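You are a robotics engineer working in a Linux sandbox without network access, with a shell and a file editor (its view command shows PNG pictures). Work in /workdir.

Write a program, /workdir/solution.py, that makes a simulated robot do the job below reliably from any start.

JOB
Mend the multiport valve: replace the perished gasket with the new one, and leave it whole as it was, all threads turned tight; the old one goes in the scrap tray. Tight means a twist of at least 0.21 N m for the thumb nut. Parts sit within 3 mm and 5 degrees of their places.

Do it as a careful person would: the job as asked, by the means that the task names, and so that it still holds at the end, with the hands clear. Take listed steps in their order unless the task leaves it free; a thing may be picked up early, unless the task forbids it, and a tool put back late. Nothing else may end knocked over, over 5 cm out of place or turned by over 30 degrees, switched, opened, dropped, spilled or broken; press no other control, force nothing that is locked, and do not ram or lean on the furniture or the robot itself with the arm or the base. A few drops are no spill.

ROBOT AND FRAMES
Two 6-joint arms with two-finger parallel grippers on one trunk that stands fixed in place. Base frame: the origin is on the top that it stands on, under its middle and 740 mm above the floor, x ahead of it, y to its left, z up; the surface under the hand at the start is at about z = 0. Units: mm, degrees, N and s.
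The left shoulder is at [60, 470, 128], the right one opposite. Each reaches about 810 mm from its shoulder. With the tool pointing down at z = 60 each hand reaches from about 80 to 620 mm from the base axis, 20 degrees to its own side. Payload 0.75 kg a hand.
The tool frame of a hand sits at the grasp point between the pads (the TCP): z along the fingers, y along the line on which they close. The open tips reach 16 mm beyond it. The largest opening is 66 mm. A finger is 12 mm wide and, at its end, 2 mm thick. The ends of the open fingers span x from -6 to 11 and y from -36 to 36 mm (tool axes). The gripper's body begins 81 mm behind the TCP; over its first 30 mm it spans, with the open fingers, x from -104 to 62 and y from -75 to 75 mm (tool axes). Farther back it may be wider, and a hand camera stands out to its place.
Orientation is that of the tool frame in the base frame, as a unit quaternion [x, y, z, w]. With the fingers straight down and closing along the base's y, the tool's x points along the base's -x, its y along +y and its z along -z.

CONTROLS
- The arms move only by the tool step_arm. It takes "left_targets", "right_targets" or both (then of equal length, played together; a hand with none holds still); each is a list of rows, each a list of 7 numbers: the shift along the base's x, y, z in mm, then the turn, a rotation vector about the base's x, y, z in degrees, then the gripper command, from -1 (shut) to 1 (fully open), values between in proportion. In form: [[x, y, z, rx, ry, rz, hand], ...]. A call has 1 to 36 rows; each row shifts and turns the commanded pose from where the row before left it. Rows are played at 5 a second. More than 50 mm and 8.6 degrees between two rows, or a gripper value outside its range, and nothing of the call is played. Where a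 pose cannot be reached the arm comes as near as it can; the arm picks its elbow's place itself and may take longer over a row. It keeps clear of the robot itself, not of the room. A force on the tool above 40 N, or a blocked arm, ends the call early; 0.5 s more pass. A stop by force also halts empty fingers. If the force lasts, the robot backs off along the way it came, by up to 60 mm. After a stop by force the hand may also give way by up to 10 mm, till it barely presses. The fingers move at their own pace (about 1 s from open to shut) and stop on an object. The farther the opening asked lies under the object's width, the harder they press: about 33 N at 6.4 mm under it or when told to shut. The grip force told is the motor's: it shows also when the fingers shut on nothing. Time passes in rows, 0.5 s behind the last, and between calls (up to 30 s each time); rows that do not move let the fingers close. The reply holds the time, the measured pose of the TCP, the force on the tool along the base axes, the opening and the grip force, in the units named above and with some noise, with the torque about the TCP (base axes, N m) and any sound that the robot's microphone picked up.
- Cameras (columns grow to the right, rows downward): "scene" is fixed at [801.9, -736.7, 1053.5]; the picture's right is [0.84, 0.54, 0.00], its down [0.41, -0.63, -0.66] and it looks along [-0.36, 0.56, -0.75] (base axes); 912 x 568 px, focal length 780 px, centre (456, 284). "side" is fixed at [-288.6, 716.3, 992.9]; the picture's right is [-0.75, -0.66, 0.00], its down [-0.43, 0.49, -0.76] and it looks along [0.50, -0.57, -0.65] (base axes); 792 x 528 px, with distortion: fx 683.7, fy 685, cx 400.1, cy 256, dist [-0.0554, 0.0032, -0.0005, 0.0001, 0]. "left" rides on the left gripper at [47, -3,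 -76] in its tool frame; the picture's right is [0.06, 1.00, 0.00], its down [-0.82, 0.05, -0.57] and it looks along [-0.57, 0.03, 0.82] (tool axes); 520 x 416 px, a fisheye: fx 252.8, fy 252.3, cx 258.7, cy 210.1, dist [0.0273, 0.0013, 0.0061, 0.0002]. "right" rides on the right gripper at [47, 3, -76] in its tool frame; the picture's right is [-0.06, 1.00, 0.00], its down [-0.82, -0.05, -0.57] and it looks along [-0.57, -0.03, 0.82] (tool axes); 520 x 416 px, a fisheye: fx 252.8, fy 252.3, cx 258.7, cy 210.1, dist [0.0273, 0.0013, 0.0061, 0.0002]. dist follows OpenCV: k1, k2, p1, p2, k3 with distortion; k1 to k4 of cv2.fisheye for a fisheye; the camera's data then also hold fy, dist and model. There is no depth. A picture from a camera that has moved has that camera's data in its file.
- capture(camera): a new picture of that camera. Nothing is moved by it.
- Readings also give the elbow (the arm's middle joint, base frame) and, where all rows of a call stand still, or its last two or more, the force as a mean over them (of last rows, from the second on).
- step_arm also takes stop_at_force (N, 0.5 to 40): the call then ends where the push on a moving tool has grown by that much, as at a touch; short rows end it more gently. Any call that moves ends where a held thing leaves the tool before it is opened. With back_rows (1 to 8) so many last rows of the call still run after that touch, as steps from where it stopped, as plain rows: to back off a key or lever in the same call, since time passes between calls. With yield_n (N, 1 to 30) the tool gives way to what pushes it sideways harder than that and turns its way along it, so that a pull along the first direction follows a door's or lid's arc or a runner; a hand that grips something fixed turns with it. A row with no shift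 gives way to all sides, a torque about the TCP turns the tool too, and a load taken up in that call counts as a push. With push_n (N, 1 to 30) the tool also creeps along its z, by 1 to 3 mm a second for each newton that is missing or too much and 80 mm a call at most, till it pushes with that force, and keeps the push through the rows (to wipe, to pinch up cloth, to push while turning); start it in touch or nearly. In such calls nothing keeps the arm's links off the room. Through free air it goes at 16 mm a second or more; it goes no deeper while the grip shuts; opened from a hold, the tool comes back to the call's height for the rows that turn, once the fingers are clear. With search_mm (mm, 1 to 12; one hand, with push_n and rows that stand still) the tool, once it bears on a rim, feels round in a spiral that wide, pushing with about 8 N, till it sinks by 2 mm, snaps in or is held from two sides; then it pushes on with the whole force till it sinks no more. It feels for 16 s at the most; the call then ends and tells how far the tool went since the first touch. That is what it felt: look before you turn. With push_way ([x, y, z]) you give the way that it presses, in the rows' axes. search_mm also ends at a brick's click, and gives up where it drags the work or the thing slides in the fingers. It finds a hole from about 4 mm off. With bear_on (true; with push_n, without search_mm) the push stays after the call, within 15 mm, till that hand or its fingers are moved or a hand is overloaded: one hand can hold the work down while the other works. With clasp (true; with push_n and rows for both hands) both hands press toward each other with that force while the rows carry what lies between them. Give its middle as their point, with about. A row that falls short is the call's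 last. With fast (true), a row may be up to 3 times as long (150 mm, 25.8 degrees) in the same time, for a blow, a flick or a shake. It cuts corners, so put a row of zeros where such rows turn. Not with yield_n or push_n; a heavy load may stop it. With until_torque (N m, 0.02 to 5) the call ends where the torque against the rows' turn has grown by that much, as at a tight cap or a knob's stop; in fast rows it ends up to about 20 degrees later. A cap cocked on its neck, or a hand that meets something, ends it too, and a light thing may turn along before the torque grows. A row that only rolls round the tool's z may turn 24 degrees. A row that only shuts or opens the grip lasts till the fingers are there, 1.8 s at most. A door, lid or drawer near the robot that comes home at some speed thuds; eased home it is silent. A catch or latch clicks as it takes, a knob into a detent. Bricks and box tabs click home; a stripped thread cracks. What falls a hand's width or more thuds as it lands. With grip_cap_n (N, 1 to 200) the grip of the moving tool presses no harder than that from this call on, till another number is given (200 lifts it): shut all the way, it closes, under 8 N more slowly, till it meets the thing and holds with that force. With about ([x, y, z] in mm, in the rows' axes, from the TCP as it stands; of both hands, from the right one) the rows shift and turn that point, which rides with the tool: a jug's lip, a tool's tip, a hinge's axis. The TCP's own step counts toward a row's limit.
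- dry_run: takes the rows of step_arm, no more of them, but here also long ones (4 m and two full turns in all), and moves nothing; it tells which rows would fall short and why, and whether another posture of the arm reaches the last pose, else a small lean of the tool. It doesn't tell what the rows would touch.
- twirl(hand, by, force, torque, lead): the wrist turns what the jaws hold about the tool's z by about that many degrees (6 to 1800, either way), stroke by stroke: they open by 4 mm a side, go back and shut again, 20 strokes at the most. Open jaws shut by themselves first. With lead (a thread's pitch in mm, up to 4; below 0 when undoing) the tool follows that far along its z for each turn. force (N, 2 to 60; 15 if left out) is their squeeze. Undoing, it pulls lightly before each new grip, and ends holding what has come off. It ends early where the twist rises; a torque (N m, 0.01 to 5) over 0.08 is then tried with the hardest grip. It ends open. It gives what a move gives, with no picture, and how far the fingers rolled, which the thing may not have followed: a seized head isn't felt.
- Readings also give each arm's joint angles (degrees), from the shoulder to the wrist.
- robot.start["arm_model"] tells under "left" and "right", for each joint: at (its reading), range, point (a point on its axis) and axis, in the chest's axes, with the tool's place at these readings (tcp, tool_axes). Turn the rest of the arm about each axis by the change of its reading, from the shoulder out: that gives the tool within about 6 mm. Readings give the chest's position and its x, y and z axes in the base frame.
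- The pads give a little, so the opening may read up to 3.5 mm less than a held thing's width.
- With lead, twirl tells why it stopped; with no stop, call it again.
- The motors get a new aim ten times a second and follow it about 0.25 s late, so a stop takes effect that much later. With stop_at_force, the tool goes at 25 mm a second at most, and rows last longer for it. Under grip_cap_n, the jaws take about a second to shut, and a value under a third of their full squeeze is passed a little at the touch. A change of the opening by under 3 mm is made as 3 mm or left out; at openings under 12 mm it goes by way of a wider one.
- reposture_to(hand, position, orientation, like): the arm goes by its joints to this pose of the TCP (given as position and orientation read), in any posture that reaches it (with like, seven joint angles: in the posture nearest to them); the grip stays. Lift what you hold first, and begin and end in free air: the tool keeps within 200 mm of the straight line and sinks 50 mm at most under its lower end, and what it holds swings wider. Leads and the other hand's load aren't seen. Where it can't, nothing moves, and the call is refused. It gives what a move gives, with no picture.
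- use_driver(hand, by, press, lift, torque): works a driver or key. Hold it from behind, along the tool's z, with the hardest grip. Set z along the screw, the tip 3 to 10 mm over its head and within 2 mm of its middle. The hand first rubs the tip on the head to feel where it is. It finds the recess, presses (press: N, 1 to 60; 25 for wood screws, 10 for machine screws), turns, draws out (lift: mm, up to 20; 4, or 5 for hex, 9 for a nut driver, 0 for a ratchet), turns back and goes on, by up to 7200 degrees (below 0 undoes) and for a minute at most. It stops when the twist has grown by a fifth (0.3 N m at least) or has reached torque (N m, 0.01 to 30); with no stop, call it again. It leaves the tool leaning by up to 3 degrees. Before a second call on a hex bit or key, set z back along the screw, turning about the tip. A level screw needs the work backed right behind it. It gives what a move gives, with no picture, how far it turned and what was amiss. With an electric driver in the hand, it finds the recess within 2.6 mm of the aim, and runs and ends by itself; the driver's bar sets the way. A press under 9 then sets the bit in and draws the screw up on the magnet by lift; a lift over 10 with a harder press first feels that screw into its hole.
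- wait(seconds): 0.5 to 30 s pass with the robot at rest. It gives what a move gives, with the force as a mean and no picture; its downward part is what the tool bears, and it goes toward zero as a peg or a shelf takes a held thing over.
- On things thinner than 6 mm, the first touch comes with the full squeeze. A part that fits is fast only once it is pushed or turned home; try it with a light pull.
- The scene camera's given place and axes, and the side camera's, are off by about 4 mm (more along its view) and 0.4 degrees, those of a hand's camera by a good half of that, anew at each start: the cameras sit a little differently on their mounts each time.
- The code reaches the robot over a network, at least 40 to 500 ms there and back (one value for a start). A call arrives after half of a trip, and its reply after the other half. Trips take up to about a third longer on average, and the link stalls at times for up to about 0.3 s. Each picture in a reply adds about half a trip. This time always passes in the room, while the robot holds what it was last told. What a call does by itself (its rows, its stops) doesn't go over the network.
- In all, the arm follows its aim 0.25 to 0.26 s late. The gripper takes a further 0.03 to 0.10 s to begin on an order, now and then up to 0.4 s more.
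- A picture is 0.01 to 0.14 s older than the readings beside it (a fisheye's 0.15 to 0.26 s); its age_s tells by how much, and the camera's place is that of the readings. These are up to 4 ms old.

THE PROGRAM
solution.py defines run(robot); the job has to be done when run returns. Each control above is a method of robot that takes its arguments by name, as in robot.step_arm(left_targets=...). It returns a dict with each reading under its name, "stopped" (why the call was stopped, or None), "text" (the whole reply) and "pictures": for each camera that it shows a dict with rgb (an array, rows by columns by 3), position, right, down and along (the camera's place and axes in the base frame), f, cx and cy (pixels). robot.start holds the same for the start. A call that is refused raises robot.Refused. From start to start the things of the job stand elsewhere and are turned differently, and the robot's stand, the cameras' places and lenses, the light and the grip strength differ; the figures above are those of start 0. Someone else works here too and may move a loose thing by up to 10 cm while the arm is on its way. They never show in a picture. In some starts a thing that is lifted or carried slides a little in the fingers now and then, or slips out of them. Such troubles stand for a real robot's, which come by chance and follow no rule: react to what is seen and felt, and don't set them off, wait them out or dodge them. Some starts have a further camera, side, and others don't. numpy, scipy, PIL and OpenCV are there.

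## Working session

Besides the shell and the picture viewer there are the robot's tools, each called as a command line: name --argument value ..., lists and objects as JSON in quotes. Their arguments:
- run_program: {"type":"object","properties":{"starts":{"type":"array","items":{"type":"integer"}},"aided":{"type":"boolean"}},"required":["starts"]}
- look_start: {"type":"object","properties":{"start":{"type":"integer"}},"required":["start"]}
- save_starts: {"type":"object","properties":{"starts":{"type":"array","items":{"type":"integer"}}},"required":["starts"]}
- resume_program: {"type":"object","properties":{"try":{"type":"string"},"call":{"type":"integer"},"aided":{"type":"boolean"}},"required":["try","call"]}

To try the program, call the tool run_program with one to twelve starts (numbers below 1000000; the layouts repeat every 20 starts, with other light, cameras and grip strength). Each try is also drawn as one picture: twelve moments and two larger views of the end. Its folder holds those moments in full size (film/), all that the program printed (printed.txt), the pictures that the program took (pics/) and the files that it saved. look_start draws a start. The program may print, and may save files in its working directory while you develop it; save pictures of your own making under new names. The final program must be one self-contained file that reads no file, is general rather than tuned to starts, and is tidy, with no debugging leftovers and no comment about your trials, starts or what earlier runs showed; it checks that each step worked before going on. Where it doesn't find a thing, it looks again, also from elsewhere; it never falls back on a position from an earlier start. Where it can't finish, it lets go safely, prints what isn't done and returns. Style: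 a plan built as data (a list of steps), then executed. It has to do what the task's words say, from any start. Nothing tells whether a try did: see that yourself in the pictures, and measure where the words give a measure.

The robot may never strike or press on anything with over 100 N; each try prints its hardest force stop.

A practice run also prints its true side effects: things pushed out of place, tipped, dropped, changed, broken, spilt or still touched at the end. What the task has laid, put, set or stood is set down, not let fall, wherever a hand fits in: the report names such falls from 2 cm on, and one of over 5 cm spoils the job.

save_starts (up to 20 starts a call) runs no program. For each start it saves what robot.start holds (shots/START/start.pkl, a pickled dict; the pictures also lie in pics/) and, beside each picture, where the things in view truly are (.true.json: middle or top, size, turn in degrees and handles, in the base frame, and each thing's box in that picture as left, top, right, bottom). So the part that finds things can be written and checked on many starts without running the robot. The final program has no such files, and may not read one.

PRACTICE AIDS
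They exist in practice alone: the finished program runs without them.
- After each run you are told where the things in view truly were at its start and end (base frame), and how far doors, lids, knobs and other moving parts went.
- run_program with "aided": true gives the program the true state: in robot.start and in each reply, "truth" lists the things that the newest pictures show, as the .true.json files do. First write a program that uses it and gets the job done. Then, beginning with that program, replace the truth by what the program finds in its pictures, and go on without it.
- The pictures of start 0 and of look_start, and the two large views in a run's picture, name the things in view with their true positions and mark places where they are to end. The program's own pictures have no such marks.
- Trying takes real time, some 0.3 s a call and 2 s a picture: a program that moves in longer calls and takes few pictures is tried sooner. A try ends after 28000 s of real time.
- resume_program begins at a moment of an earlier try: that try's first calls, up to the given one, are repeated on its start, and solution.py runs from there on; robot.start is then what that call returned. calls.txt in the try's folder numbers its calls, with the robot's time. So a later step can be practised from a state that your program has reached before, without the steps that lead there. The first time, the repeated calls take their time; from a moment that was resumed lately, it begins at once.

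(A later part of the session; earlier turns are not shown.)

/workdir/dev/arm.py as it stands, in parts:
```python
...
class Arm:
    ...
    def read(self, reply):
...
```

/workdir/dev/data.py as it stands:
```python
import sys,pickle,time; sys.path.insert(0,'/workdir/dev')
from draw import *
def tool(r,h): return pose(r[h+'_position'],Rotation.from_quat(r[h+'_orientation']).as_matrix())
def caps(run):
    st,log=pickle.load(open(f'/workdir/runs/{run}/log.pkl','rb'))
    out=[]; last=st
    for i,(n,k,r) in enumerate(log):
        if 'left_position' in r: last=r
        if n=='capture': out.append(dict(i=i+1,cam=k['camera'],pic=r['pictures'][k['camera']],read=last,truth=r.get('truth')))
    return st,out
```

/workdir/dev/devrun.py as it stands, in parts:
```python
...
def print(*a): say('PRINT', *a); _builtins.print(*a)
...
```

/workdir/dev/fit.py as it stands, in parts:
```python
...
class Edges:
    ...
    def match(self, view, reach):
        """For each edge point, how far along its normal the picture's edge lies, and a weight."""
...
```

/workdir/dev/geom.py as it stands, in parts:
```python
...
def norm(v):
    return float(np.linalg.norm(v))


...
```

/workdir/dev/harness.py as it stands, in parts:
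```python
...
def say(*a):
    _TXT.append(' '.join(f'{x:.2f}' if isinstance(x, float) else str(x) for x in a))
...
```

run_program --starts '[0,1,2,3,4,6,7,9,11,13,15,18]' --aided true

```text
start 0: the program ran to its end; ended at 1286 s after 480 calls; force stops 0; side effects: none; picture: runs/038_start0/film.png
truly, at the start (base frame, mm): new gasket middle [360.0, 193.0, 16.0], turned -106.0 degrees; valve cover middle [308.0, 0.0, 100.0], turned -90.0 degrees; thumb nut middle [374.0, 0.0, 104.0], turned -90.0 degrees; thumb nut middle [255.0, 76.0, 104.0], turned -90.0 degrees; thumb nut middle [254.0, -76.0, 104.0], turned -90.0 degrees; selector lever middle [264.0, 0.0, 139.0], turned -90.0 degrees; valve scrap top [392.0, -216.0, 4.0], turned -117.0 degrees; packing card middle [360.0, 193.0, 6.0], turned -116.0 degrees; scrap tray middle [392.0, -216.0, 16.0], turned -117.0 degrees; leaflet middle [622.0, 90.0, 133.0], turned -93.0 degrees
truly, at the end (base frame, mm): new gasket middle [289.0, 0.0, 73.0], turned -18.0 degrees; valve rotor middle [290.0, 1.0, 110.0], turned -90.0 degrees; valve cover middle [329.0, 31.0, 108.0], turned -79.0 degrees; thumb nut middle [197.0, 204.0, 23.0], turned 106.0 degrees; thumb nut middle [165.0, 148.0, 23.0], turned 87.0 degrees; thumb nut middle [205.0, -182.0, 23.0], turned 59.0 degrees; selector lever middle [181.0, 8.0, 12.0], turned 67.0 degrees; perished gasket middle [390.0, -217.0, 8.0], turned -90.0 degrees; valve scrap top [393.0, -216.0, 4.0], turned -117.0 degrees; scrap tray middle [393.0, -216.0, 16.0], turned -117.0 degrees; packing card middle [360.0, 193.0, 6.0], turned -116.0 degrees
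park lever: injected
park lever: no grasp takes the lever to its place
park cover: injected
fit_in new gasket: injected
fit_in rotor: injected
fit_in cover: injected
fit_in cover: no grasp takes the cover to its place
fit_in cover: no grasp takes the cover to its place
fit_in cover: no grasp takes the cover to its place
fit_in cover: no grasp takes the cover to its place
Not done from step 13

start 1: the program ran to its end; ended at 1036 s after 424 calls; force stops 0; side effects: valve gasket old was dropped, not set down; picture: runs/038_start1/film.png
truly, at the start (base frame, mm): new gasket middle [211.0, 283.0, 16.0], turned -119.0 degrees; valve cover middle [158.0, 50.0, 100.0], turned -90.0 degrees; thumb nut middle [224.0, 50.0, 104.0], turned -90.0 degrees; thumb nut middle [105.0, 126.0, 104.0], turned -90.0 degrees; thumb nut middle [105.0, -26.0, 104.0], turned -90.0 degrees; selector lever middle [114.0, 50.0, 139.0], turned -90.0 degrees; valve scrap top [129.0, -236.0, 4.0], turned -128.0 degrees; packing card middle [211.0, 283.0, 6.0], turned -129.0 degrees; leaflet middle [465.0, 65.0, 133.0], turned -96.0 degrees; scrap tray middle [129.0, -236.0, 16.0], turned -128.0 degrees
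truly, at the end (base frame, mm): new gasket middle [211.0, 283.0, 16.0], turned -119.0 degrees; valve rotor middle [351.0, -281.0, 33.0], turned 136.0 degrees; valve cover middle [490.0, 440.0, 25.0], turned 45.0 degrees; thumb nut middle [311.0, 131.0, 23.0], turned 54.0 degrees; thumb nut middle [278.0, 179.0, 23.0], turned 106.0 degrees; thumb nut middle [243.0, -115.0, 23.0], turned 132.0 degrees; selector lever middle [313.0, 429.0, 9.0], turned -91.0 degrees; perished gasket middle [133.0, -219.0, 8.0], turned -17.0 degrees; valve scrap top [129.0, -237.0, 4.0], turned -128.0 degrees; packing card middle [211.0, 283.0, 6.0], turned -129.0 degrees; scrap tray middle [129.0, -237.0, 16.0], turned -128.0 degrees
park nut 2: injected
park cover: injected
park rotor: stopped in row 10 (left hand): the held thing left the tool; the commanded pose is now the measured one
scrap old gasket: injected
scrap old gasket: no grasp takes the old gasket to its place
scrap old gasket: no grasp takes the old gasket to its place
scrap old gasket: no grasp takes the old gasket to its place
scrap old gasket: no grasp takes the old gasket to its place
Not done from step 10

start 2: the program ran to its end; ended at 999 s after 379 calls; force stops 0; side effects: none; picture: runs/038_start2/film.png
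truly, at the start (base frame, mm): new gasket middle [142.0, 255.0, 16.0], turned -100.0 degrees; valve cover middle [158.0, 0.0, 100.0], turned -90.0 degrees; thumb nut middle [224.0, 0.0, 104.0], turned -90.0 degrees; thumb nut middle [105.0, 76.0, 104.0], turned -90.0 degrees; thumb nut middle [104.0, -76.0, 104.0], turned -90.0 degrees; selector lever middle [114.0, 0.0, 139.0], turned -90.0 degrees; valve scrap top [131.0, -189.0, 4.0], turned -88.0 degrees; leaflet middle [496.0, -25.0, 133.0], turned -87.0 degrees; packing card middle [142.0, 255.0, 6.0], turned -110.0 degrees; scrap tray middle [131.0, -189.0, 16.0], turned -88.0 degrees
truly, at the end (base frame, mm): new gasket middle [142.0, 255.0, 16.0], turned -100.0 degrees; valve rotor middle [140.0, 0.0, 110.0], turned -90.0 degrees; valve cover middle [308.0, 186.0, 26.0], turned -20.0 degrees; thumb nut middle [336.0, 49.0, 23.0], turned 61.0 degrees; thumb nut middle [217.0, 169.0, 23.0], turned -30.0 degrees; thumb nut middle [311.0, -83.0, 23.0], turned 93.0 degrees; selector lever middle [268.0, 210.0, 10.0], turned 0.0 degrees; perished gasket middle [140.0, 0.0, 73.0], turned -90.0 degrees; valve scrap top [131.0, -189.0, 4.0], turned -88.0 degrees; packing card middle [142.0, 255.0, 6.0], turned -110.0 degrees; scrap tray middle [131.0, -189.0, 16.0], turned -88.0 degrees
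park cover: injected
park cover: the cover is not to be found
park cover: the cover is not to be found
park cover: the cover is not to be found
park cover: the cover is not to be found
Not done from step 8

start 3: the program ran to its end; ended at 611 s after 189 calls; force stops 0; side effects: none; picture: runs/038_start3/film.png
truly, at the start (base frame, mm): new gasket middle [348.0, 163.0, 16.0], turned -47.0 degrees; valve cover middle [258.0, 0.0, 100.0], turned -90.0 degrees; thumb nut middle [324.0, 0.0, 104.0], turned -90.0 degrees; thumb nut middle [205.0, 76.0, 104.0], turned -90.0 degrees; thumb nut middle [205.0, -76.0, 104.0], turned -90.0 degrees; selector lever middle [214.0, 0.0, 139.0], turned -90.0 degrees; valve scrap top [236.0, -319.0, 4.0], turned -56.0 degrees; packing card middle [348.0, 163.0, 6.0], turned -57.0 degrees; scrap tray middle [236.0, -319.0, 16.0], turned -56.0 degrees; leaflet middle [596.0, -19.0, 133.0], turned -83.0 degrees
truly, at the end (base frame, mm): new gasket middle [348.0, 163.0, 16.0], turned -47.0 degrees; valve rotor middle [240.0, 0.0, 110.0], turned -90.0 degrees; valve cover middle [258.0, 0.0, 100.0], turned -90.0 degrees; thumb nut middle [389.0, -102.0, 23.0], turned 57.0 degrees; thumb nut middle [118.0, 35.0, 23.0], turned 165.0 degrees; thumb nut middle [204.0, -76.0, 104.0], turned -90.0 degrees; selector lever middle [423.0, -196.0, 10.0], turned -89.0 degrees; valve scrap top [236.0, -319.0, 4.0], turned -56.0 degrees; scrap tray middle [236.0, -319.0, 16.0], turned -56.0 degrees; packing card middle [348.0, 163.0, 6.0], turned -57.0 degrees
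park lever: injected
park nut 2: no grasp takes the nut 2 to its place
park nut 2: no grasp takes the nut 2 to its place
park nut 2: no grasp takes the nut 2 to its place
park nut 2: no grasp takes the nut 2 to its place
park nut 2: no grasp takes the nut 2 to its place
Not done from step 5

start 4: the program ran to its end; ended at 999 s after 354 calls; force stops 0; side effects: none; picture: runs/038_start4/film.png
truly, at the start (base frame, mm): new gasket middle [188.0, 271.0, 16.0], turned -81.0 degrees; valve cover middle [208.0, 0.0, 100.0], turned -90.0 degrees; thumb nut middle [274.0, 0.0, 104.0], turned -90.0 degrees; thumb nut middle [155.0, 76.0, 104.0], turned -90.0 degrees; thumb nut middle [154.0, -76.0, 104.0], turned -90.0 degrees; selector lever middle [164.0, 0.0, 139.0], turned -90.0 degrees; valve scrap top [169.0, -233.0, 4.0], turned -129.0 degrees; leaflet middle [516.0, 87.0, 133.0], turned -108.0 degrees; packing card middle [188.0, 271.0, 6.0], turned -91.0 degrees; scrap tray middle [169.0, -233.0, 16.0], turned -129.0 degrees
truly, at the end (base frame, mm): new gasket middle [188.0, 271.0, 16.0], turned -81.0 degrees; valve rotor middle [190.0, 0.0, 110.0], turned -90.0 degrees; valve cover middle [163.0, -211.0, 50.0], turned -15.0 degrees; thumb nut middle [277.0, -157.0, 23.0], turned 60.0 degrees; thumb nut middle [277.0, 165.0, 23.0], turned 141.0 degrees; thumb nut middle [298.0, -325.0, 23.0], turned 15.0 degrees; selector lever middle [381.0, -237.0, 9.0], turned -89.0 degrees; perished gasket middle [190.0, 0.0, 73.0], turned -90.0 degrees; valve scrap top [172.0, -236.0, 4.0], turned -129.0 degrees; packing card middle [188.0, 271.0, 6.0], turned -91.0 degrees; scrap tray middle [172.0, -236.0, 16.0], turned -129.0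 degrees
park cover: injected
park cover: the cover is not to be found
park cover: the cover is not to be found
park cover: the cover is not to be found
park cover: the cover is not to be found
Not done from step 8

start 6: the program ran to its end; ended at 1095 s after 419 calls; force stops 0; side effects: valve gasket old was dropped, not set down; picture: runs/038_start6/film.png
truly, at the start (base frame, mm): new gasket middle [330.0, 341.0, 16.0], turned -100.0 degrees; valve cover middle [258.0, 50.0, 100.0], turned -90.0 degrees; thumb nut middle [324.0, 50.0, 104.0], turned -90.0 degrees; thumb nut middle [205.0, 126.0, 104.0], turned -90.0 degrees; thumb nut middle [205.0, -26.0, 104.0], turned -90.0 degrees; selector lever middle [214.0, 50.0, 139.0], turned -90.0 degrees; valve scrap top [200.0, -208.0, 4.0], turned -123.0 degrees; packing card middle [330.0, 341.0, 6.0], turned -110.0 degrees; scrap tray middle [200.0, -208.0, 16.0], turned -123.0 degrees; leaflet middle [572.0, -4.0, 133.0], turned -91.0 degrees
truly, at the end (base frame, mm): new gasket middle [330.0, 341.0, 16.0], turned -100.0 degrees; valve rotor middle [282.0, 516.0, 33.0], turned -1.0 degrees; valve cover middle [559.0, 386.0, 25.0], turned -90.0 degrees; thumb nut middle [331.0, 209.0, 23.0], turned 56.0 degrees; thumb nut middle [390.0, 155.0, 23.0], turned 55.0 degrees; thumb nut middle [352.0, -99.0, 23.0], turned 14.0 degrees; selector lever middle [162.0, 281.0, 9.0], turned -138.0 degrees; perished gasket middle [222.0, -142.0, 32.0], turned -63.0 degrees; valve scrap top [200.0, -208.0, 4.0], turned -123.0 degrees; packing card middle [330.0, 341.0, 6.0], turned -110.0 degrees; scrap tray middle [200.0, -208.0, 16.0], turned -123.0 degrees
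park cover: injected
scrap old gasket: injected
scrap old gasket: the old gasket is not to be found
scrap old gasket: the old gasket is not to be found
scrap old gasket: the old gasket is not to be found
scrap old gasket: the old gasket is not to be found
Not done from step 10

start 7: the program ran to its end; ended at 1458 s after 527 calls; force stops 0; side effects: none; picture: runs/038_start7/film.png
truly, at the start (base frame, mm): new gasket middle [352.0, 239.0, 16.0], turned -65.0 degrees; valve cover middle [308.0, 0.0, 100.0], turned -90.0 degrees; thumb nut middle [374.0, 0.0, 104.0], turned -90.0 degrees; thumb nut middle [255.0, 76.0, 104.0], turned -90.0 degrees; thumb nut middle [254.0, -76.0, 104.0], turned -90.0 degrees; selector lever middle [264.0, 0.0, 139.0], turned -90.0 degrees; valve scrap top [303.0, -261.0, 4.0], turned -80.0 degrees; packing card middle [352.0, 239.0, 6.0], turned -75.0 degrees; scrap tray middle [303.0, -261.0, 16.0], turned -80.0 degrees; leaflet middle [603.0, 103.0, 133.0], turned -83.0 degrees
truly, at the end (base frame, mm): new gasket middle [290.0, 1.0, 73.0], turned -162.0 degrees; valve rotor middle [290.0, -1.0, 110.0], turned -90.0 degrees; valve cover middle [325.0, -36.0, 104.0], turned -119.0 degrees; thumb nut middle [436.0, -135.0, 23.0], turned 111.0 degrees; thumb nut middle [207.0, 180.0, 23.0], turned 56.0 degrees; thumb nut middle [168.0, -147.0, 23.0], turned 59.0 degrees; selector lever middle [482.0, -172.0, 9.0], turned -157.0 degrees; perished gasket middle [303.0, -261.0, 8.0], turned -90.0 degrees; valve scrap top [305.0, -260.0, 4.0], turned -80.0 degrees; scrap tray middle [305.0, -260.0, 16.0], turned -80.0 degrees; packing card middle [352.0, 239.0, 6.0], turned -75.0 degrees
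park cover: injected
scrap old gasket: injected
fit_in new gasket: injected
fit_in rotor: injected
fit_in cover: injected
fit_in cover: no grasp takes the cover to its place
fit_in cover: no grasp takes the cover to its place
fit_in cover: no grasp takes the cover to its place
fit_in cover: no grasp takes the cover to its place
Not done from step 13

start 9: the program ran to its end; ended at 1082 s after 431 calls; force stops 0; side effects: valve gasket old was dropped, not set down; picture: runs/038_start9/film.png
truly, at the start (base frame, mm): new gasket middle [209.0, 221.0, 16.0], turned -93.0 degrees; valve cover middle [158.0, 50.0, 100.0], turned -90.0 degrees; thumb nut middle [224.0, 50.0, 104.0], turned -90.0 degrees; thumb nut middle [105.0, 126.0, 104.0], turned -90.0 degrees; thumb nut middle [105.0, -26.0, 104.0], turned -90.0 degrees; selector lever middle [114.0, 50.0, 139.0], turned -90.0 degrees; valve scrap top [167.0, -203.0, 4.0], turned -62.0 degrees; packing card middle [209.0, 221.0, 6.0], turned -103.0 degrees; leaflet middle [474.0, 114.0, 133.0], turned -75.0 degrees; scrap tray middle [167.0, -203.0, 16.0], turned -62.0 degrees
truly, at the end (base frame, mm): new gasket middle [209.0, 221.0, 16.0], turned -93.0 degrees; valve rotor middle [348.0, -155.0, 33.0], turned -179.0 degrees; valve cover middle [463.0, 470.0, 25.0], turned -90.0 degrees; thumb nut middle [312.0, 129.0, 23.0], turned 91.0 degrees; thumb nut middle [338.0, 50.0, 23.0], turned -25.0 degrees; thumb nut middle [306.0, -53.0, 23.0], turned 166.0 degrees; selector lever middle [276.0, 432.0, 9.0], turned -90.0 degrees; perished gasket middle [160.0, -113.0, 34.0], turned -53.0 degrees; valve scrap top [167.0, -204.0, 4.0], turned -61.0 degrees; packing card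 middle [209.0, 221.0, 6.0], turned -103.0 degrees; scrap tray middle [167.0, -204.0, 16.0], turned -61.0 degrees
park cover: injected
scrap old gasket: the fingers missed the old gasket
scrap old gasket: injected
scrap old gasket: the old gasket is not to be found
scrap old gasket: the old gasket is not to be found
scrap old gasket: the old gasket is not to be found
Not done from step 10

start 11: the program ran to its end; ended at 1010 s after 377 calls; force stops 0; side effects: valve gasket old was dropped, not set down; picture: runs/038_start11/film.png
truly, at the start (base frame, mm): new gasket middle [277.0, 148.0, 16.0], turned -50.0 degrees; valve cover middle [308.0, -50.0, 100.0], turned -90.0 degrees; thumb nut middle [374.0, -50.0, 104.0], turned -90.0 degrees; thumb nut middle [255.0, 26.0, 104.0], turned -90.0 degrees; thumb nut middle [254.0, -126.0, 104.0], turned -90.0 degrees; selector lever middle [264.0, -50.0, 139.0], turned -90.0 degrees; valve scrap top [407.0, -218.0, 4.0], turned -58.0 degrees; packing card middle [277.0, 148.0, 6.0], turned -60.0 degrees; scrap tray middle [407.0, -218.0, 16.0], turned -58.0 degrees; leaflet middle [642.0, 0.0, 133.0], turned -93.0 degrees
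truly, at the end (base frame, mm): new gasket middle [277.0, 148.0, 16.0], turned -50.0 degrees; valve rotor middle [523.0, -370.0, 33.0], turned -135.0 degrees; valve cover middle [332.0, -469.0, 25.0], turned -90.0 degrees; thumb nut middle [262.0, -281.0, 23.0], turned 56.0 degrees; thumb nut middle [407.0, 116.0, 23.0], turned 57.0 degrees; thumb nut middle [146.0, -181.0, 23.0], turned 56.0 degrees; selector lever middle [143.0, -274.0, 9.0], turned -44.0 degrees; perished gasket middle [372.0, -127.0, 29.0], turned -154.0 degrees; valve scrap top [408.0, -219.0, 4.0], turned -59.0 degrees; scrap tray middle [408.0, -219.0, 16.0], turned -59.0 degrees; packing card middle [277.0, 148.0, 6.0], turned -60.0 degrees
park cover: injected
scrap old gasket: injected
scrap old gasket: the fingers missed the old gasket
scrap old gasket: the fingers missed the old gasket
scrap old gasket: the fingers missed the old gasket
scrap old gasket: the old gasket does not stay in sight
Not done from step 10

start 13: the program ran to its end; ended at 1357 s after 459 calls; force stops 0; side effects: none; picture: runs/038_start13/film.png
truly, at the start (base frame, mm): new gasket middle [260.0, 120.0, 16.0], turned -61.0 degrees; valve cover middle [258.0, -50.0, 100.0], turned -90.0 degrees; thumb nut middle [324.0, -50.0, 104.0], turned -90.0 degrees; thumb nut middle [205.0, 26.0, 104.0], turned -90.0 degrees; thumb nut middle [205.0, -126.0, 104.0], turned -90.0 degrees; selector lever middle [214.0, -50.0, 139.0], turned -90.0 degrees; valve scrap top [276.0, -277.0, 4.0], turned -128.0 degrees; packing card middle [260.0, 120.0, 6.0], turned -71.0 degrees; scrap tray middle [276.0, -277.0, 16.0], turned -128.0 degrees; leaflet middle [568.0, 47.0, 133.0], turned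 -91.0 degrees
truly, at the end (base frame, mm): new gasket middle [260.0, 120.0, 16.0], turned -61.0 degrees; valve rotor middle [240.0, -50.0, 110.0], turned -90.0 degrees; valve cover middle [362.0, -178.0, 42.0], turned -168.0 degrees; thumb nut middle [381.0, -165.0, 24.0], turned 20.0 degrees; thumb nut middle [391.0, 99.0, 23.0], turned 101.0 degrees; thumb nut middle [134.0, -220.0, 23.0], turned 99.0 degrees; selector lever middle [285.0, -137.0, 13.0], turned 14.0 degrees; perished gasket middle [240.0, -50.0, 73.0], turned -90.0 degrees; valve scrap top [275.0, -278.0, 4.0], turned -128.0 degrees; scrap tray middle [275.0, -278.0, 16.0], turned -128.0 degrees
park lever: injected
park lever: no grasp takes the lever to its place
park nut 1: injected
park nut 3: injected
park cover: injected
park cover: the cover is not to be found
park cover: the cover is not to be found
park cover: the cover is not to be found
park cover: the cover is not to be found
Not done from step 8

start 15: the program ran to its end; ended at 1112 s after 427 calls; force stops 0; side effects: valve gasket old was dropped, not set down; picture: runs/038_start15/film.png
truly, at the start (base frame, mm): new gasket middle [228.0, 228.0, 16.0], turned -78.0 degrees; valve cover middle [208.0, -50.0, 100.0], turned -90.0 degrees; thumb nut middle [274.0, -50.0, 104.0], turned -90.0 degrees; thumb nut middle [155.0, 26.0, 104.0], turned -90.0 degrees; thumb nut middle [154.0, -126.0, 104.0], turned -90.0 degrees; selector lever middle [164.0, -50.0, 139.0], turned -90.0 degrees; valve scrap top [259.0, -288.0, 4.0], turned -101.0 degrees; scrap tray middle [259.0, -288.0, 16.0], turned -101.0 degrees; leaflet middle [542.0, 12.0, 133.0], turned -78.0 degrees; packing card middle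 [228.0, 228.0, 6.0], turned -88.0 degrees
truly, at the end (base frame, mm): new gasket middle [228.0, 228.0, 16.0], turned -78.0 degrees; valve rotor middle [289.0, -509.0, 33.0], turned -180.0 degrees; valve cover middle [485.0, -535.0, 25.0], turned -129.0 degrees; thumb nut middle [361.0, -129.0, 23.0], turned 60.0 degrees; thumb nut middle [347.0, 62.0, 23.0], turned 132.0 degrees; thumb nut middle [128.0, -244.0, 23.0], turned 90.0 degrees; selector lever middle [425.0, -342.0, 9.0], turned -89.0 degrees; perished gasket middle [269.0, -231.0, 28.0], turned -128.0 degrees; valve scrap top [259.0, -289.0, 4.0], turned -101.0 degrees; scrap tray middle [259.0, -289.0, 16.0], turned -101.0 degrees; packing card middle [228.0, 228.0, 6.0], turned -88.0 degrees
park cover: stopped in row 19 (right hand): the held thing left the tool; the commanded pose is now the measured one
park cover: injected
park cover: the fingers missed the cover
park rotor: injected
scrap old gasket: injected
scrap old gasket: the old gasket is not to be found
scrap old gasket: the old gasket is not to be found
scrap old gasket: the old gasket is not to be found
scrap old gasket: the old gasket is not to be found
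Not done from step 10

start 18: the program ran to its end; ended at 978 s after 358 calls; force stops 0; side effects: none; picture: runs/038_start18/film.png
truly, at the start (base frame, mm): new gasket middle [249.0, 257.0, 16.0], turned -44.0 degrees; valve cover middle [308.0, 0.0, 100.0], turned -90.0 degrees; thumb nut middle [374.0, 0.0, 104.0], turned -90.0 degrees; thumb nut middle [255.0, 76.0, 104.0], turned -90.0 degrees; thumb nut middle [254.0, -76.0, 104.0], turned -90.0 degrees; selector lever middle [264.0, 0.0, 139.0], turned -90.0 degrees; valve scrap top [303.0, -222.0, 4.0], turned -70.0 degrees; packing card middle [249.0, 257.0, 6.0], turned -54.0 degrees; scrap tray middle [303.0, -222.0, 16.0], turned -70.0 degrees; leaflet middle [629.0, 18.0, 133.0], turned -92.0 degrees
truly, at the end (base frame, mm): new gasket middle [249.0, 257.0, 16.0], turned -44.0 degrees; valve rotor middle [290.0, 0.0, 110.0], turned -90.0 degrees; valve cover middle [455.0, 256.0, 25.0], turned 73.0 degrees; thumb nut middle [520.0, 182.0, 23.0], turned 155.0 degrees; thumb nut middle [166.0, 146.0, 23.0], turned 57.0 degrees; thumb nut middle [450.0, -152.0, 23.0], turned 7.0 degrees; selector lever middle [375.0, 245.0, 10.0], turned -39.0 degrees; perished gasket middle [290.0, 0.0, 73.0], turned -90.0 degrees; valve scrap top [303.0, -222.0, 4.0], turned -70.0 degrees; packing card middle [249.0, 257.0, 6.0], turned -54.0 degrees; scrap tray middle [303.0, -222.0, 16.0], turned -70.0 degrees
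park cover: injected
park cover: the cover is not to be found
park cover: the cover is not to be found
park cover: the cover is not to be found
park cover: the cover is not to be found
Not done from step 8
```

```bash
cd /workdir/dev; cat show.py | head -20; for s in 0 7 2 18 4 13; do echo "== $s"; grep -v -E "sink|swing" ../runs/038_start$s/say.txt | tac | grep -m1 -B14 "INJECT" | tac | grep -v -E "^wide|PRINT" | head -7 | cut -c1-190; done
```

```text
# usage: show.py cols scale run:call ...   (pictures by my call numbers)
from data import *
ims=[];lab=[];cache={}
for a in sys.argv[3:]:
    run,calls=a.split(':')
    if run not in cache: cache[run]=pickle.load(open(f'/workdir/runs/{run}/log.pkl','rb'))[1]
    log=cache[run]
    import re
    base=int(re.search(r'#(\d+)',open(f'/workdir/runs/{run}/say.txt').read()).group(1))
    for c in calls.split(','):
        n,k,r=log[int(c)-1-base]; ims.append(np.ascontiguousarray(r['pictures'][k['camera']]['rgb'][:,:,::-1])); lab.append(f'{run}:{c}')
mont(ims,'/workdir/pics/v.png',int(sys.argv[1]),float(sys.argv[2]),lab)
== 0
#435 t=1124 INJECT cover 13 15 [289.2  -2.  164.4] gap 0.00
#441 t=1138 look right arm [-0.4 -0.3 -0.1  0.  -0.1 -0. ] lever:33/0.56 rotor:6/0.04 old gasket:127/0.96 new gasket:3/0.92 tray:118/0.81 body:234/0.65
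#441 t=1138 spot cover none
#444 t=1150 look left arm [ 0.   0.2 -0.  -0.   0.   0. ] lever:7/0.52 rotor:4/0.09 nut 1:34/0.86 nut 2:31/0.82 body:156/0.45
#444 t=1150 spot cover none
#446 t=1156 look left arm [-0.3 -0.2 -0.2  0.  -0.   0. ] lever:18/0.44 rotor:31/0.28 new gasket:3/0.64 nut 1:10/0.97 nut 2:18/0.86 nut 3:27/0.89 body:218/0.53
#446 t=1156 spot cover none
== 7
#467 t=1223 INJECT cover 14 17 [285.7   2.9 158.1] gap 0.00
#473 t=1238 look left arm [-0.1 -0.3 -0.1  0.1 -0.  -0. ] lever:33/0.96 rotor:13/0.08 old gasket:32/1.00 new gasket:3/0.60 nut 1:37/0.97 nut 2:38/0.98 tray:33/0.81 body:229/0.61
#473 t=1238 spot cover none
#475 t=1245 look left arm [-0.1 -0.  -0.2 -0.  -0.   0. ] rotor:56/0.62 new gasket:8/0.79 nut 1:34/0.91 nut 3:28/0.95 body:280/0.79
#475 t=1245 spot cover none
#477 t=1250 look left arm [ 0.1 -0.2 -0.   0.1  0.   0. ] rotor:53/0.58 new gasket:3/1.00 nut 2:11/0.95 nut 3:27/0.77 body:256/0.66
#477 t=1250 spot cover none
== 2
#266 t=780 INJECT cover 5 15 [282.5 112.2 162.1] gap 0.00
#271 t=788 look left arm [-0.1  0.  -0.3 -0.  -0.   0. ] rotor:94/0.91 old gasket:1/0.40 nut 1:28/0.92 nut 2:17/0.81 nut 3:33/0.94 body:185/0.75
gone? lever 36.00 0.00
#271 t=788 spot lever none
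#271 t=788 spot cover none
#273 t=793 look left arm [ 0.1 -0.1 -0.1  0.   0.   0. ] rotor:17/0.62 nut 1:24/0.88 nut 2:26/0.88 body:121/0.67
gone? lever 41.74 0.00
== 18
#251 t=750 INJECT cover 6 16 [427.2 163.7 149.3] gap 0.00
#256 t=757 look left arm [-0.  -0.1 -0.2 -0.  -0.   0. ] rotor:70/0.81 old gasket:1/0.40 body:184/0.66
gone? lever 38.00 0.00
#256 t=757 spot lever none
#256 t=757 spot cover none
#258 t=762 look left arm [-0.1 -0.1 -0.2  0.   0.  -0. ] lever:1/0.01 rotor:59/0.78 new gasket:53/0.85 body:183/0.67
gone? lever 39.46 0.01
== 4
#247 t=751 INJECT cover 4 19 [ 294.4 -105.7  204.7] gap 0.00
#251 t=756 look right arm [-0.1  0.1 -0.1  0.  -0.   0. ] lever:47/0.88 rotor:78/0.87 old gasket:1/0.31 nut 1:25/1.00 nut 2:20/0.86 tray:30/0.50 body:232/0.82
#251 t=756 spot cover none
#253 t=762 look right arm [-0.3 -0.4 -0.3  0.1 -0.  -0. ] lever:53/1.00 rotor:42/0.80 old gasket:2/0.70 nut 1:24/1.00 tray:21/0.30 body:173/0.80
#253 t=762 spot cover none
#255 t=768 look right arm [-0.2  0.2  0.  -0.  -0.  -0. ] lever:45/0.96 rotor:113/0.86 old gasket:24/0.83 nut 1:33/0.85 nut 2:36/0.94 body:332/0.88
#255 t=768 spot cover none
== 13
#351 t=1038 INJECT cover 8 17 [ 488.9 -234.1  145.9] gap 0.00
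#356 t=1047 look right arm [0. 0. 0. 0. 0. 0.] nut 1:3/0.03 body:45/0.73
gone? nut 1 33.49 0.03
#356 t=1047 spot nut 1 none
#356 t=1047 spot cover none
#358 t=1056 look right arm [0. 0. 0. 0. 0. 0.] lever:4/0.34 nut 2:14/0.88 tray:59/0.74
#358 t=1056 spot cover none
```

```bash
cd /workdir/dev; python3 show.py 3 1 038_start0:441,444 038_start7:473 038_start2:271 038_start18:256 038_start4:251 038_start13:356,358 038_start7:475;  for s in 0 7; do grep -E "spot cover \[" ../runs/038_start$s/say.txt | tail -1 | cut -c1-190; done
```

```text
#471 t=1240 spot cover [264.4  61.4   0.2] y15 t0 21 0.65 0.25 true [329, 31, 108] y11 t35 err [-47.3  35.  -82.8]
#517 t=1403 spot cover [252.9 -48.6  -0.5] y113 t0 20 0.57 0.48 true [325, -36, 104] y-29 t39 err [-79.2   4.  -79.5]
```

View /workdir/pics/v.png

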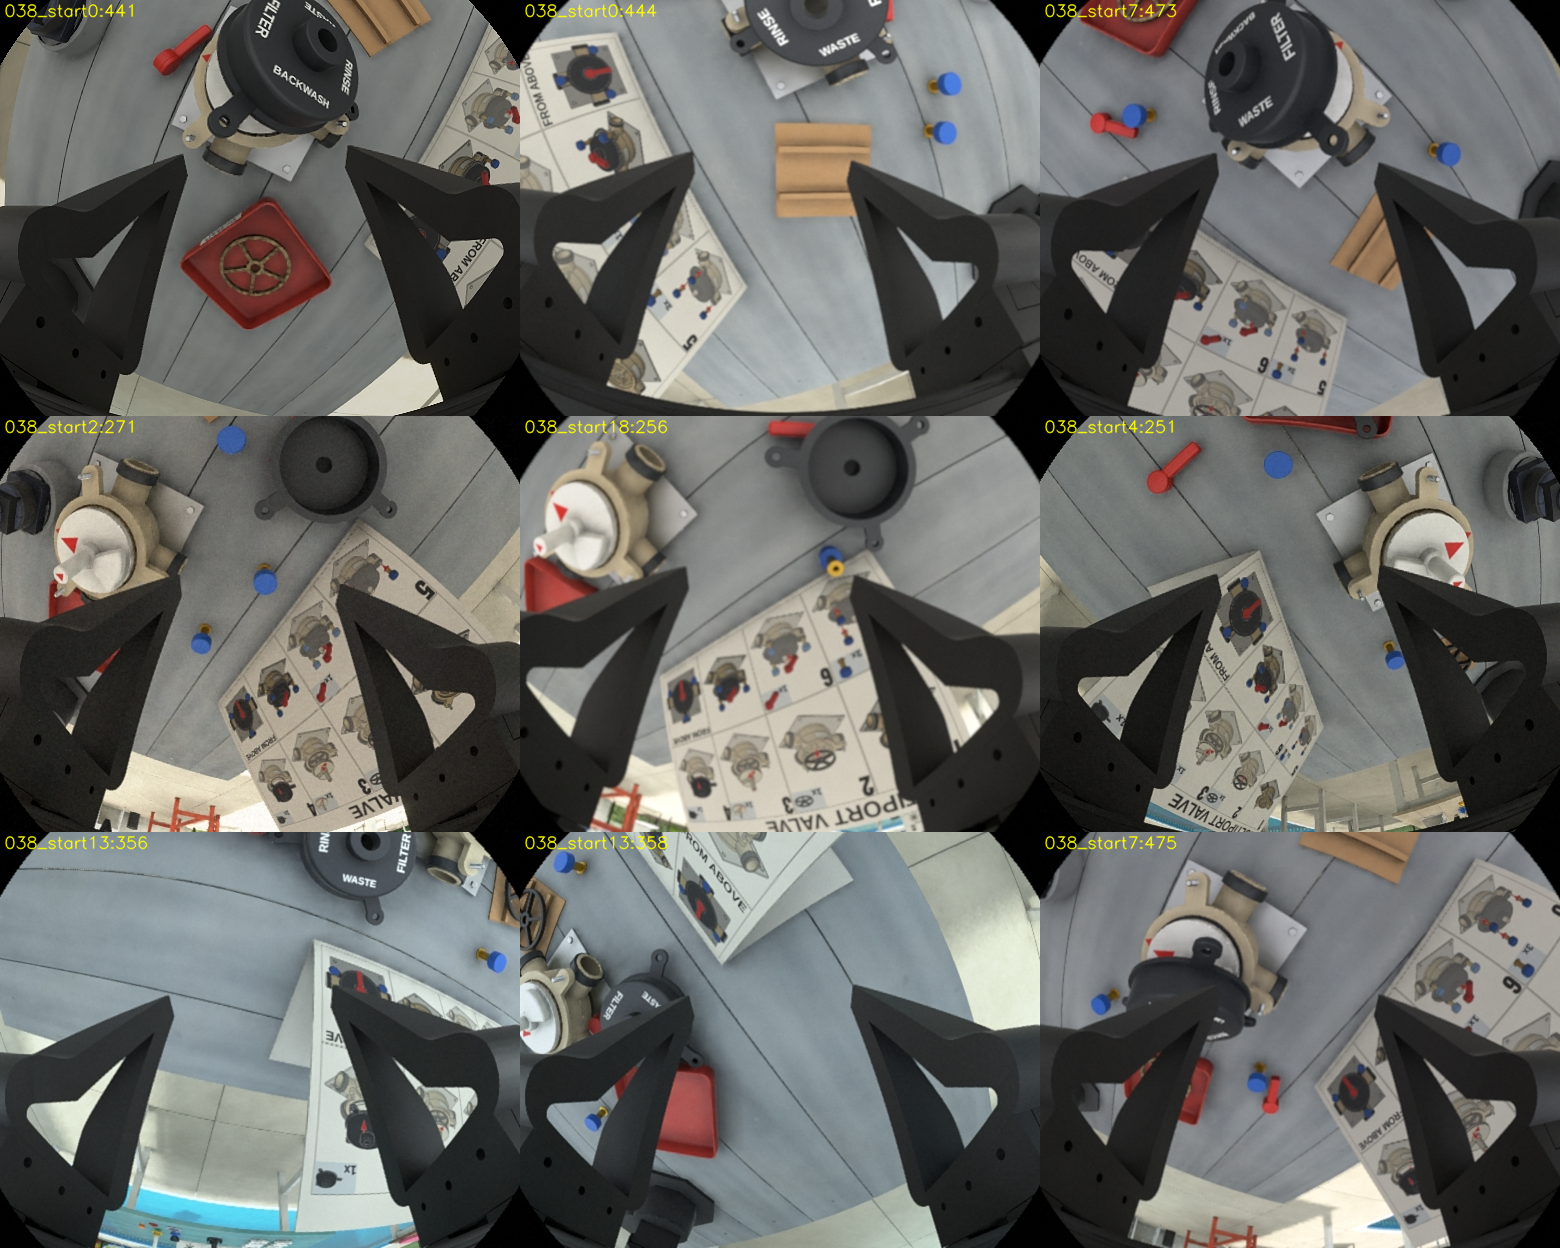

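```bash
cd /workdir/runs; for r in 022_start0 026_start15 037_start48 037_start49 038_start1 038_start15; do echo "== $r"; grep -v -E "sink|swing|^wide" $r/say.txt | grep -B6 -m1 "left the tool" | grep -E "took|moved|left the" | sed 's/STOPPED.*//; s/moved \[[^]]*\]//; s/head.*//' | tail -3 | cut -c1-150; grep -A12 -m1 "left the tool" $r/say.txt | grep -m1 -E "spot .* \[" | cut -c1-150; done; echo; grep -h -E "spot .*\[" 038_*/say.txt | grep -v -E "tray|#[0-9]{1,2} " | cut -c1-140 | head -50
```

```text
== 022_start0
       cover  at [293.5   1.1  74.4] y0 t0.1 true [308, 0, 100] y0 t0 err [ 3.4  1.2 -0.5]
#230 t=687 took cover left T [295.4  -1.5 125.5] 
  #232 t=690.2 step_arm ['stopped in row 6 (left hand): the held thing left the tool; the commanded pose is now the measured one'] 
== 026_start15
       cover  at [409.2 375.6   0.8] y46 t0.3 true [415, 387, 25] y46 t0 err [6.6 1.4 0.9]
#377 t=979 took cover left T [410.7 374.5  52.4] 
  #379 t=982.7 step_arm ['stopped in row 7 (left hand): the held thing left the tool; the commanded pose is now the measured one'] 
#384 t=991 spot cover [409.6 375.2   0.5] y45 t0 149 0.80 0.62 true [416, 387, 25] y45 t0 err [6.3 0.9 0.5]
== 037_start48
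       old gasket  at [145.4  54.4  68.6] y0 t0.1 true [140, 50, 73] y0 t0 err [ 5.4  4.4 -0.4]
#305 t=943 took old gasket right T [175.3  55.3  88.6] 
  #307 t=947.1 step_arm ['stopped in row 6 (right hand): the held thing left the tool; the commanded pose is now the measured one'] 
#313 t=964 spot old gasket [145.9  53.7  71.3] y3 t1 144 0.81 0.50 true [140, 50, 73] y3 t0 err [5.9 3.8 2.3]
== 037_start49
#267 t=813 took cover left T [133.8  49.3 127.5] 
       cover  at [133.8  50.8 159. ] y-1 t0.5 true [158, 51, 184] y0 t0 err [-6.2 -0.6  0. ]
  #271 t=829.6 step_arm ['heard: thud', 'stopped in row 34 (left hand): the held thing left the tool; the commanded pose is now the measured one'] 
#276 t=838 spot cover [452.8 468.8  -0.3] y135 t0 144 0.83 0.63 true [444, 484, 25] y136 t0 err [-3.9 -2.5 -0.3]
== 038_start1
       rotor  at [135.8  47.   76.8] y0 t0.1 true [140, 50, 110] y0 t0 err [-4.5 -3.  -0.2]
#370 t=936 took rotor left T [133.8  46.3 143.8] 
  #372 t=940.7 step_arm ['stopped in row 10 (left hand): the held thing left the tool; the commanded pose is now the measured one'] 
#377 t=950 spot rotor [135.4  44.   84.1] y-2 t4 112 0.83 0.60 true [142, 42, 117] y-5 t9 err [-5.2 -0.1 -0. ]
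== 038_start15
       cover  at [197.5 -48.   74.9] y-0 t0.1 true [208, -50, 100] y0 t0 err [ 7.6  2.  -0.1]
#238 t=751 took cover right T [198.4 -44.6 126.2] 
  #241 t=759.2 step_arm ['stopped in row 19 (right hand): the held thing left the tool; the commanded pose is now the measured one'] 
#246 t=767 spot cover [197.9 -47.8  75.1] y0 t0 159 0.84 0.55 true [208, -50, 100] y0 t0 err [8.  2.4 0. ]

#255 t=800 spot cover [303.9 408.1  -0.2] y46 t0 151 0.80 0.63 true [318, 423, 25] y46 t0 err [-1.5 -2.1 -0.2]
#341 t=952 spot new gasket [290.4  -2.3  71.1] y-4 t2 169 0.79 0.50 true [290, 1, 73] y-3 t0 err [ 0.3 -3.1  2.1]
#397 t=1054 spot rotor [293.6  -5.7  82.7] y1 t5 89 0.76 0.62 true [297, -8, 117] y0 t9 err [-1.6  0.  -1.4]
#456 t=1190 spot cover [295.7  -3.7  73.8] y-1 t3 28 0.51 0.50 true [329, 31, 108] y11 t35 err [-16.5 -34.6  -8.3]
#471 t=1240 spot cover [264.4  61.4   0.2] y15 t0 21 0.65 0.25 true [329, 31, 108] y11 t35 err [-47.3  35.  -82.8]
#181 t=507 spot nut 2 [227.9  75.3   9.5] y-7 t82 36 0.80 0.73 true [253, 76, 14] y-10 t90 err [-2.5 -3.6 -1.2]
#185 t=522 spot nut 2 [228.4  76.6   9. ] y-9 t81 29 0.74 0.73 true [253, 76, 14] y-10 t90 err [-2.1 -3.1 -1.6]
#208 t=568 spot nut 2 [540.8 445.5   9.3] y90 t82 34 0.79 0.77 true [543, 471, 13] y86 t81 err [-2.2 -2.8 -0.3]
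#344 t=893 spot cover [508.1 418.7  -1.3] y132 t0 134 0.82 0.61 true [501, 435, 25] y132 t0 err [-4.8 -2.8 -1.3]
#377 t=950 spot rotor [135.4  44.   84.1] y-2 t4 112 0.83 0.60 true [142, 42, 117] y-5 t9 err [-5.2 -0.1 -0. ]
#415 t=1020 spot old gasket [ 130.9 -221.7   -0.2] y1 t0 139 0.90 0.44 true [133, -219, 8] y73 t0 err [-2.1 -2.7 -4.2]
#245 t=758 spot cover [ 384.4 -413.5   -0.8] y-8 t0 123 0.80 0.53 true [396, -415, 25] y-8 t0 err [ 6.4 -1.1 -0.9]
#309 t=870 spot old gasket [298.5 -54.4  68.6] y1 t4 78 0.58 0.50 true [372, -127, 29] y-64 t157 err [-73.4  72.3  43.6]
#313 t=879 spot old gasket [297.2 -53.   69.4] y0 t4 91 0.78 0.50 true [372, -127, 29] y-64 t157 err [-74.7  73.8  44.4]
#317 t=888 spot old gasket [296.8 -52.9  70.5] y0 t4 114 0.73 0.50 true [372, -127, 29] y-64 t157 err [-75.1  73.8  45.5]
#321 t=897 spot old gasket [296.8 -53.1  68.2] y-1 t3 78 0.75 0.50 true [372, -127, 29] y-64 t157 err [-75.3  74.1  43.2]
#335 t=922 spot old gasket [296.4 -52.7  70.2] y-0 t2 91 0.72 0.50 true [372, -127, 29] y-64 t157 err [-75.7  74.4  45.2]
#348 t=947 spot old gasket [296.3 -52.8  69.9] y0 t3 81 0.72 0.50 true [372, -127, 29] y-64 t157 err [-75.7  74.4  44.9]
#361 t=971 spot old gasket [296.5 -53.   67.1] y-1 t2 71 0.81 0.50 true [372, -127, 29] y-64 t157 err [-75.6  74.1  42.1]
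#365 t=981 spot old gasket [296.8 -53.3  68.8] y-1 t5 82 0.73 0.50 true [372, -127, 29] y-64 t157 err [-75.1  74.1  43.8]
#371 t=994 spot old gasket [296.4 -52.5  70.9] y0 t1 126 0.70 0.50 true [372, -127, 29] y-64 t157 err [-75.6  74.5  45.9]
#102 t=330 spot nut 1 [ 478.9 -306.1   14.4] y49 t90 35 0.78 0.68 true [488, -288, 14] y49 t90 err [ 6.  -0.7  0.5]
#125 t=382 spot nut 1 [ 553.1 -389.8    9.2] y90 t81 31 0.72 0.78 true [546, -367, 13] y86 t81 err [ 6.9 -0.1 -0.4]
#279 t=884 spot nut 3 [ 128.5 -281.2   14.1] y109 t90 41 0.79 0.74 true [115, -257, 14] y108 t90 err [ 6.2 -2.4  0.2]
#301 t=932 spot nut 3 [ 555.  -389.8   13.9] y90 t90 37 0.70 0.72 true [549, -367, 14] y89 t90 err [ 6.2  0.2 -0. ]
#246 t=767 spot cover [197.9 -47.8  75.1] y0 t0 159 0.84 0.55 true [208, -50, 100] y0 t0 err [8.  2.4 0. ]
#262 t=802 spot cover [ 539.9 -458.4    1.6] y-40 t0 146 0.79 0.62 true [546, -472, 25] y-40 t0 err [7.8 2.2 1.6]
#288 t=850 spot rotor [ 299.5 -153.3   -0.5] y-19 t0 57 0.53 0.58 true [295, -161, 38] y-20 t5 err [ 4.3  7.7 -5.5]
#308 t=887 spot cover [ 479.7 -522.     0.8] y91 t1 193 0.92 0.37 true [485, -535, 25] y-39 t0 err [-5.9 30.8  0.9]
#258 t=762 spot nut 1 [519.2 181.6  46.1] y180 t180 24 0.92 0.40 true [520, 182, 23] y-115 t180 err [-0.7 -0.4  0.1]
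#260 t=768 spot lever [390.2 263.8  -0.4] y52 t4 24 0.62 0.51 true [375, 245, 10] y51 t0 err [-1.3 -2.  -2. ]
#273 t=793 spot cover [311.7 199.4  -3.3] y119 t1 86 0.56 0.44 true [308, 186, 26] y70 t176 err [-5.1 29.5 -4.5]
#178 t=520 spot nut 2 [123.3  39.7  46.2] y180 t180 38 0.94 0.42 true [118, 35, 23] y-105 t180 err [5.2 4.6 0.2]
#247 t=772 spot cover [494.3 277.1  -0.4] y-15 t0 132 0.83 0.57 true [498, 268, 25] y-15 t0 err [13.6  4.5 -0.4]
#256 t=821 spot cover [ 526.4 -330.3    1.4] y-36 t0 174 0.85 0.59 true [544, -342, 25] y-36 t0 err [-3.2  1.2  1.5]
#320 t=948 spot old gasket [296.3 -21.6  73.1] y1 t0 177 0.76 0.17 true [298, -25, 79] y1 t0 err [-1.6  3.4 -1.9]
#365 t=1034 spot new gasket [269.    0.8  71.9] y43 t0 218 0.92 0.51 true [271, -1, 79] y-29 t0 err [-2.   1.8 -3.1]
#422 t=1138 spot lever [ 490.3 -194.3   -0.5] y-67 t3 49 0.96 0.75 true [482, -172, 9] y-67 t4 err [-2.   2.2 -1.1]
#422 t=1138 spot rotor [ 449.8 -264.7   -0.9] y-46 t0 88 0.82 0.66 true [452, -265, 33] y-46 t0 err [-2.3  0.5 -0.9]
#482 t=1268 spot cover [302.  -18.5  93.7] y-26 t6 119 0.59 0.40 true [325, -36, 104] y-29 t39 err [-8.   7.2 14.6]
#494 t=1314 spot cover [302.  -17.5  76.2] y-26 t4 89 0.53 0.46 true [325, -36, 104] y-29 t39 err [-6.  12.3 -2.9]
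#510 t=1376 spot cover [301.6 -18.7  94.4] y-22 t7 113 0.53 0.42 true [325, -36, 104] y-29 t39 err [-4.8  8.  13.2]
#517 t=1403 spot cover [252.9 -48.6  -0.5] y113 t0 20 0.57 0.48 true [325, -36, 104] y-29 t39 err [-79.2   4.  -79.5]
#277 t=812 spot cover [610.1 610.4   1. ] y7 t1 138 0.90 0.33 true [632, 614, 25] y7 t0 err [-3.7 -1.4  0.7]
```

```bash
cd /workdir/dev; python3 - <<'E'
import re,glob,numpy as np
for f in sorted(glob.glob('../runs/02[26]_*/say.txt')+glob.glob('../runs/030_*/say.txt')+glob.glob('../runs/03[78]_*/say.txt')):
    txt=open(f).read().split('\n'); step=None; inj=False; out=[]
    for i,l in enumerate(txt):
        m=re.match(r'==== step (\d+)',l)
        if m: step=int(m.group(1)); 
        if 'INJECT' in l or 'left the tool' in l: inj=True
        n=re.match(r'\s+(.*) moved \[(.*?)\] at \[(.*?)\].*true (\[.*?\]) y\S+ t(\d+) err \[(.*?)\]',l)
        if n and not inj and step:
            e=np.array(n.group(6).split(),float); d=np.array(n.group(2).split(),float)
            if np.linalg.norm(e[:2])>22 or np.linalg.norm(d[:2])>9: 
                k=f's{step} {n.group(1)}'
                if not any(o.startswith(k) for o in out): out.append(f'{k} from {np.array(n.group(3).split(),float).round(0)} to {n.group(4)} t{n.group(5)}')
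    if out: print(f[8:19],' | '.join(out))
E
cat t36.py
```

```text
026_start6/ s16 nut 2 from [419. 180.  -0.] to [476, 256, 23] t180
030_start16 s14 nut 1 from [ 403. -162.    1.] to [411, -239, 23] t0
030_start18 s18 nut 3 from [ 449. -155.    0.] to [442, -82, 23] t0
030_start19 s1 lever from [181. 264.  40.] to [182, 243, 34] t138
030_start22 s10 tray from [ 135. -199.    0.] to [125, -200, 16] t0
030_start9/ s1 lever from [315. 431.  58.] to [313, 427, 41] t73
037_start44 s13 cover from [ 418. -449.   -0.] to [344, -485, 25] t0
037_start47 s12 rotor from [ 338. -439.    0.] to [253, -469, 33] t0
037_start51 s12 rotor from [ 497. -401.   -2.] to [497, -497, 33] t0
037_start55 s16 nut 2 from [353.  65.  -0.] to [320, 158, 14] t90
from t28 import *
from functools import partial
rng=np.random.default_rng(int(sys.argv[1])); fails=0; total=0; import collections; stat=collections.Counter()
def plan(room,part,goals):
    ways=[lambda a:goals(a) if tilt_of(part.T)<60 else []]+[partial(room.spots,part,rest) for rest in part.kind.stages or part.kind.rests]; seq=[]
    for _ in range(6):
        c=next(filter(None,(room.choose(part,g) for g in ways)),None)
        if c is None: return seq+['NOGRASP']
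        arm,g,q=c
        way,found=next(((w,f) for w in ways for f in [room.deliver(arm,part,g,w(arm),0.3)] if f),(None,None))
        seq.append(f'{180-tilt_of(part.T@g):.0f}>{180-tilt_of(found[0]@g):.0f}:t{tilt_of(found[0]):.0f}')
        if way is ways[0]: return seq
        part.T=found[0]
        if 100<tilt_of(part.T)<130: part.T=flat(*apply(part.T,(0,0,39))[:2],0,np.degrees(np.arctan2(part.T[1,2],part.T[0,2])))@pose((-38,0,0))@(LYING if rng.random()<0.5 else ROLLING)
    return seq+['LOOP']
for s in map(int,sys.argv[2:]):
    arms,room,P,V=setup(s)
    for n in ['lever',*NUTS,'cover','rotor']:
        goals=lambda a:room.spots(P[n],P[n].kind.rests[0],a)
        if n in NUTS: P[n].T=raised(P[n].T,6)
        arm,g,q=room.choose(P[n],goals); P[n].T,P[n].state=room.deliver(arm,P[n],g,goals(arm),0.3)[0],'loose'
    P['old gasket'].T=raised(P['tray'].T,4)
    for n in ['new gasket','rotor','cover',*NUTS,'lever']:
        part=P[n]; home=part.T; seat=raised(V@SEATS[n],6*(n in NUTS))
        goals=lambda a:[[seat@flat(0,0,0,y) for y in np.arange(0,360,part.kind.period or 15)]]
        for k in (1,3) if n in NUTS else []:
            for _ in range(50):
                rest=part.kind.rests[k]; T=flat(*(home[:2,3]+polar(rng.uniform(50,108),rng.uniform(0,360))[:2]),0,rng.uniform(0,360))@rest
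                if room.space(apply(T,part.kind.shell),part).min()>1: break
            part.T=T; t=time.time(); gap=room.space(apply(T,part.kind.shell),part).min(); seq=plan(room,part,goals); total+=1; stat[n[:3],k,len(seq)]+=1
            if seq[-1] in('NOGRASP','LOOP') or len(seq)>4:
                near=min(room.standing(part),key=lambda o:distance(o.kind.solids,apply(inv(o.T)@T,part.kind.shell)).min())
                fails+=seq[-1] in('NOGRASP','LOOP'); print(s,n,'rest',k,T[:2,3],f'gap {gap:.0f} to {near.name}',seq,f'{time.time()-t:.0f}s',flush=True)
        part.T,part.state=V@SEATS[n],'seated'
print(fails,total,sorted(stat.items()))
```

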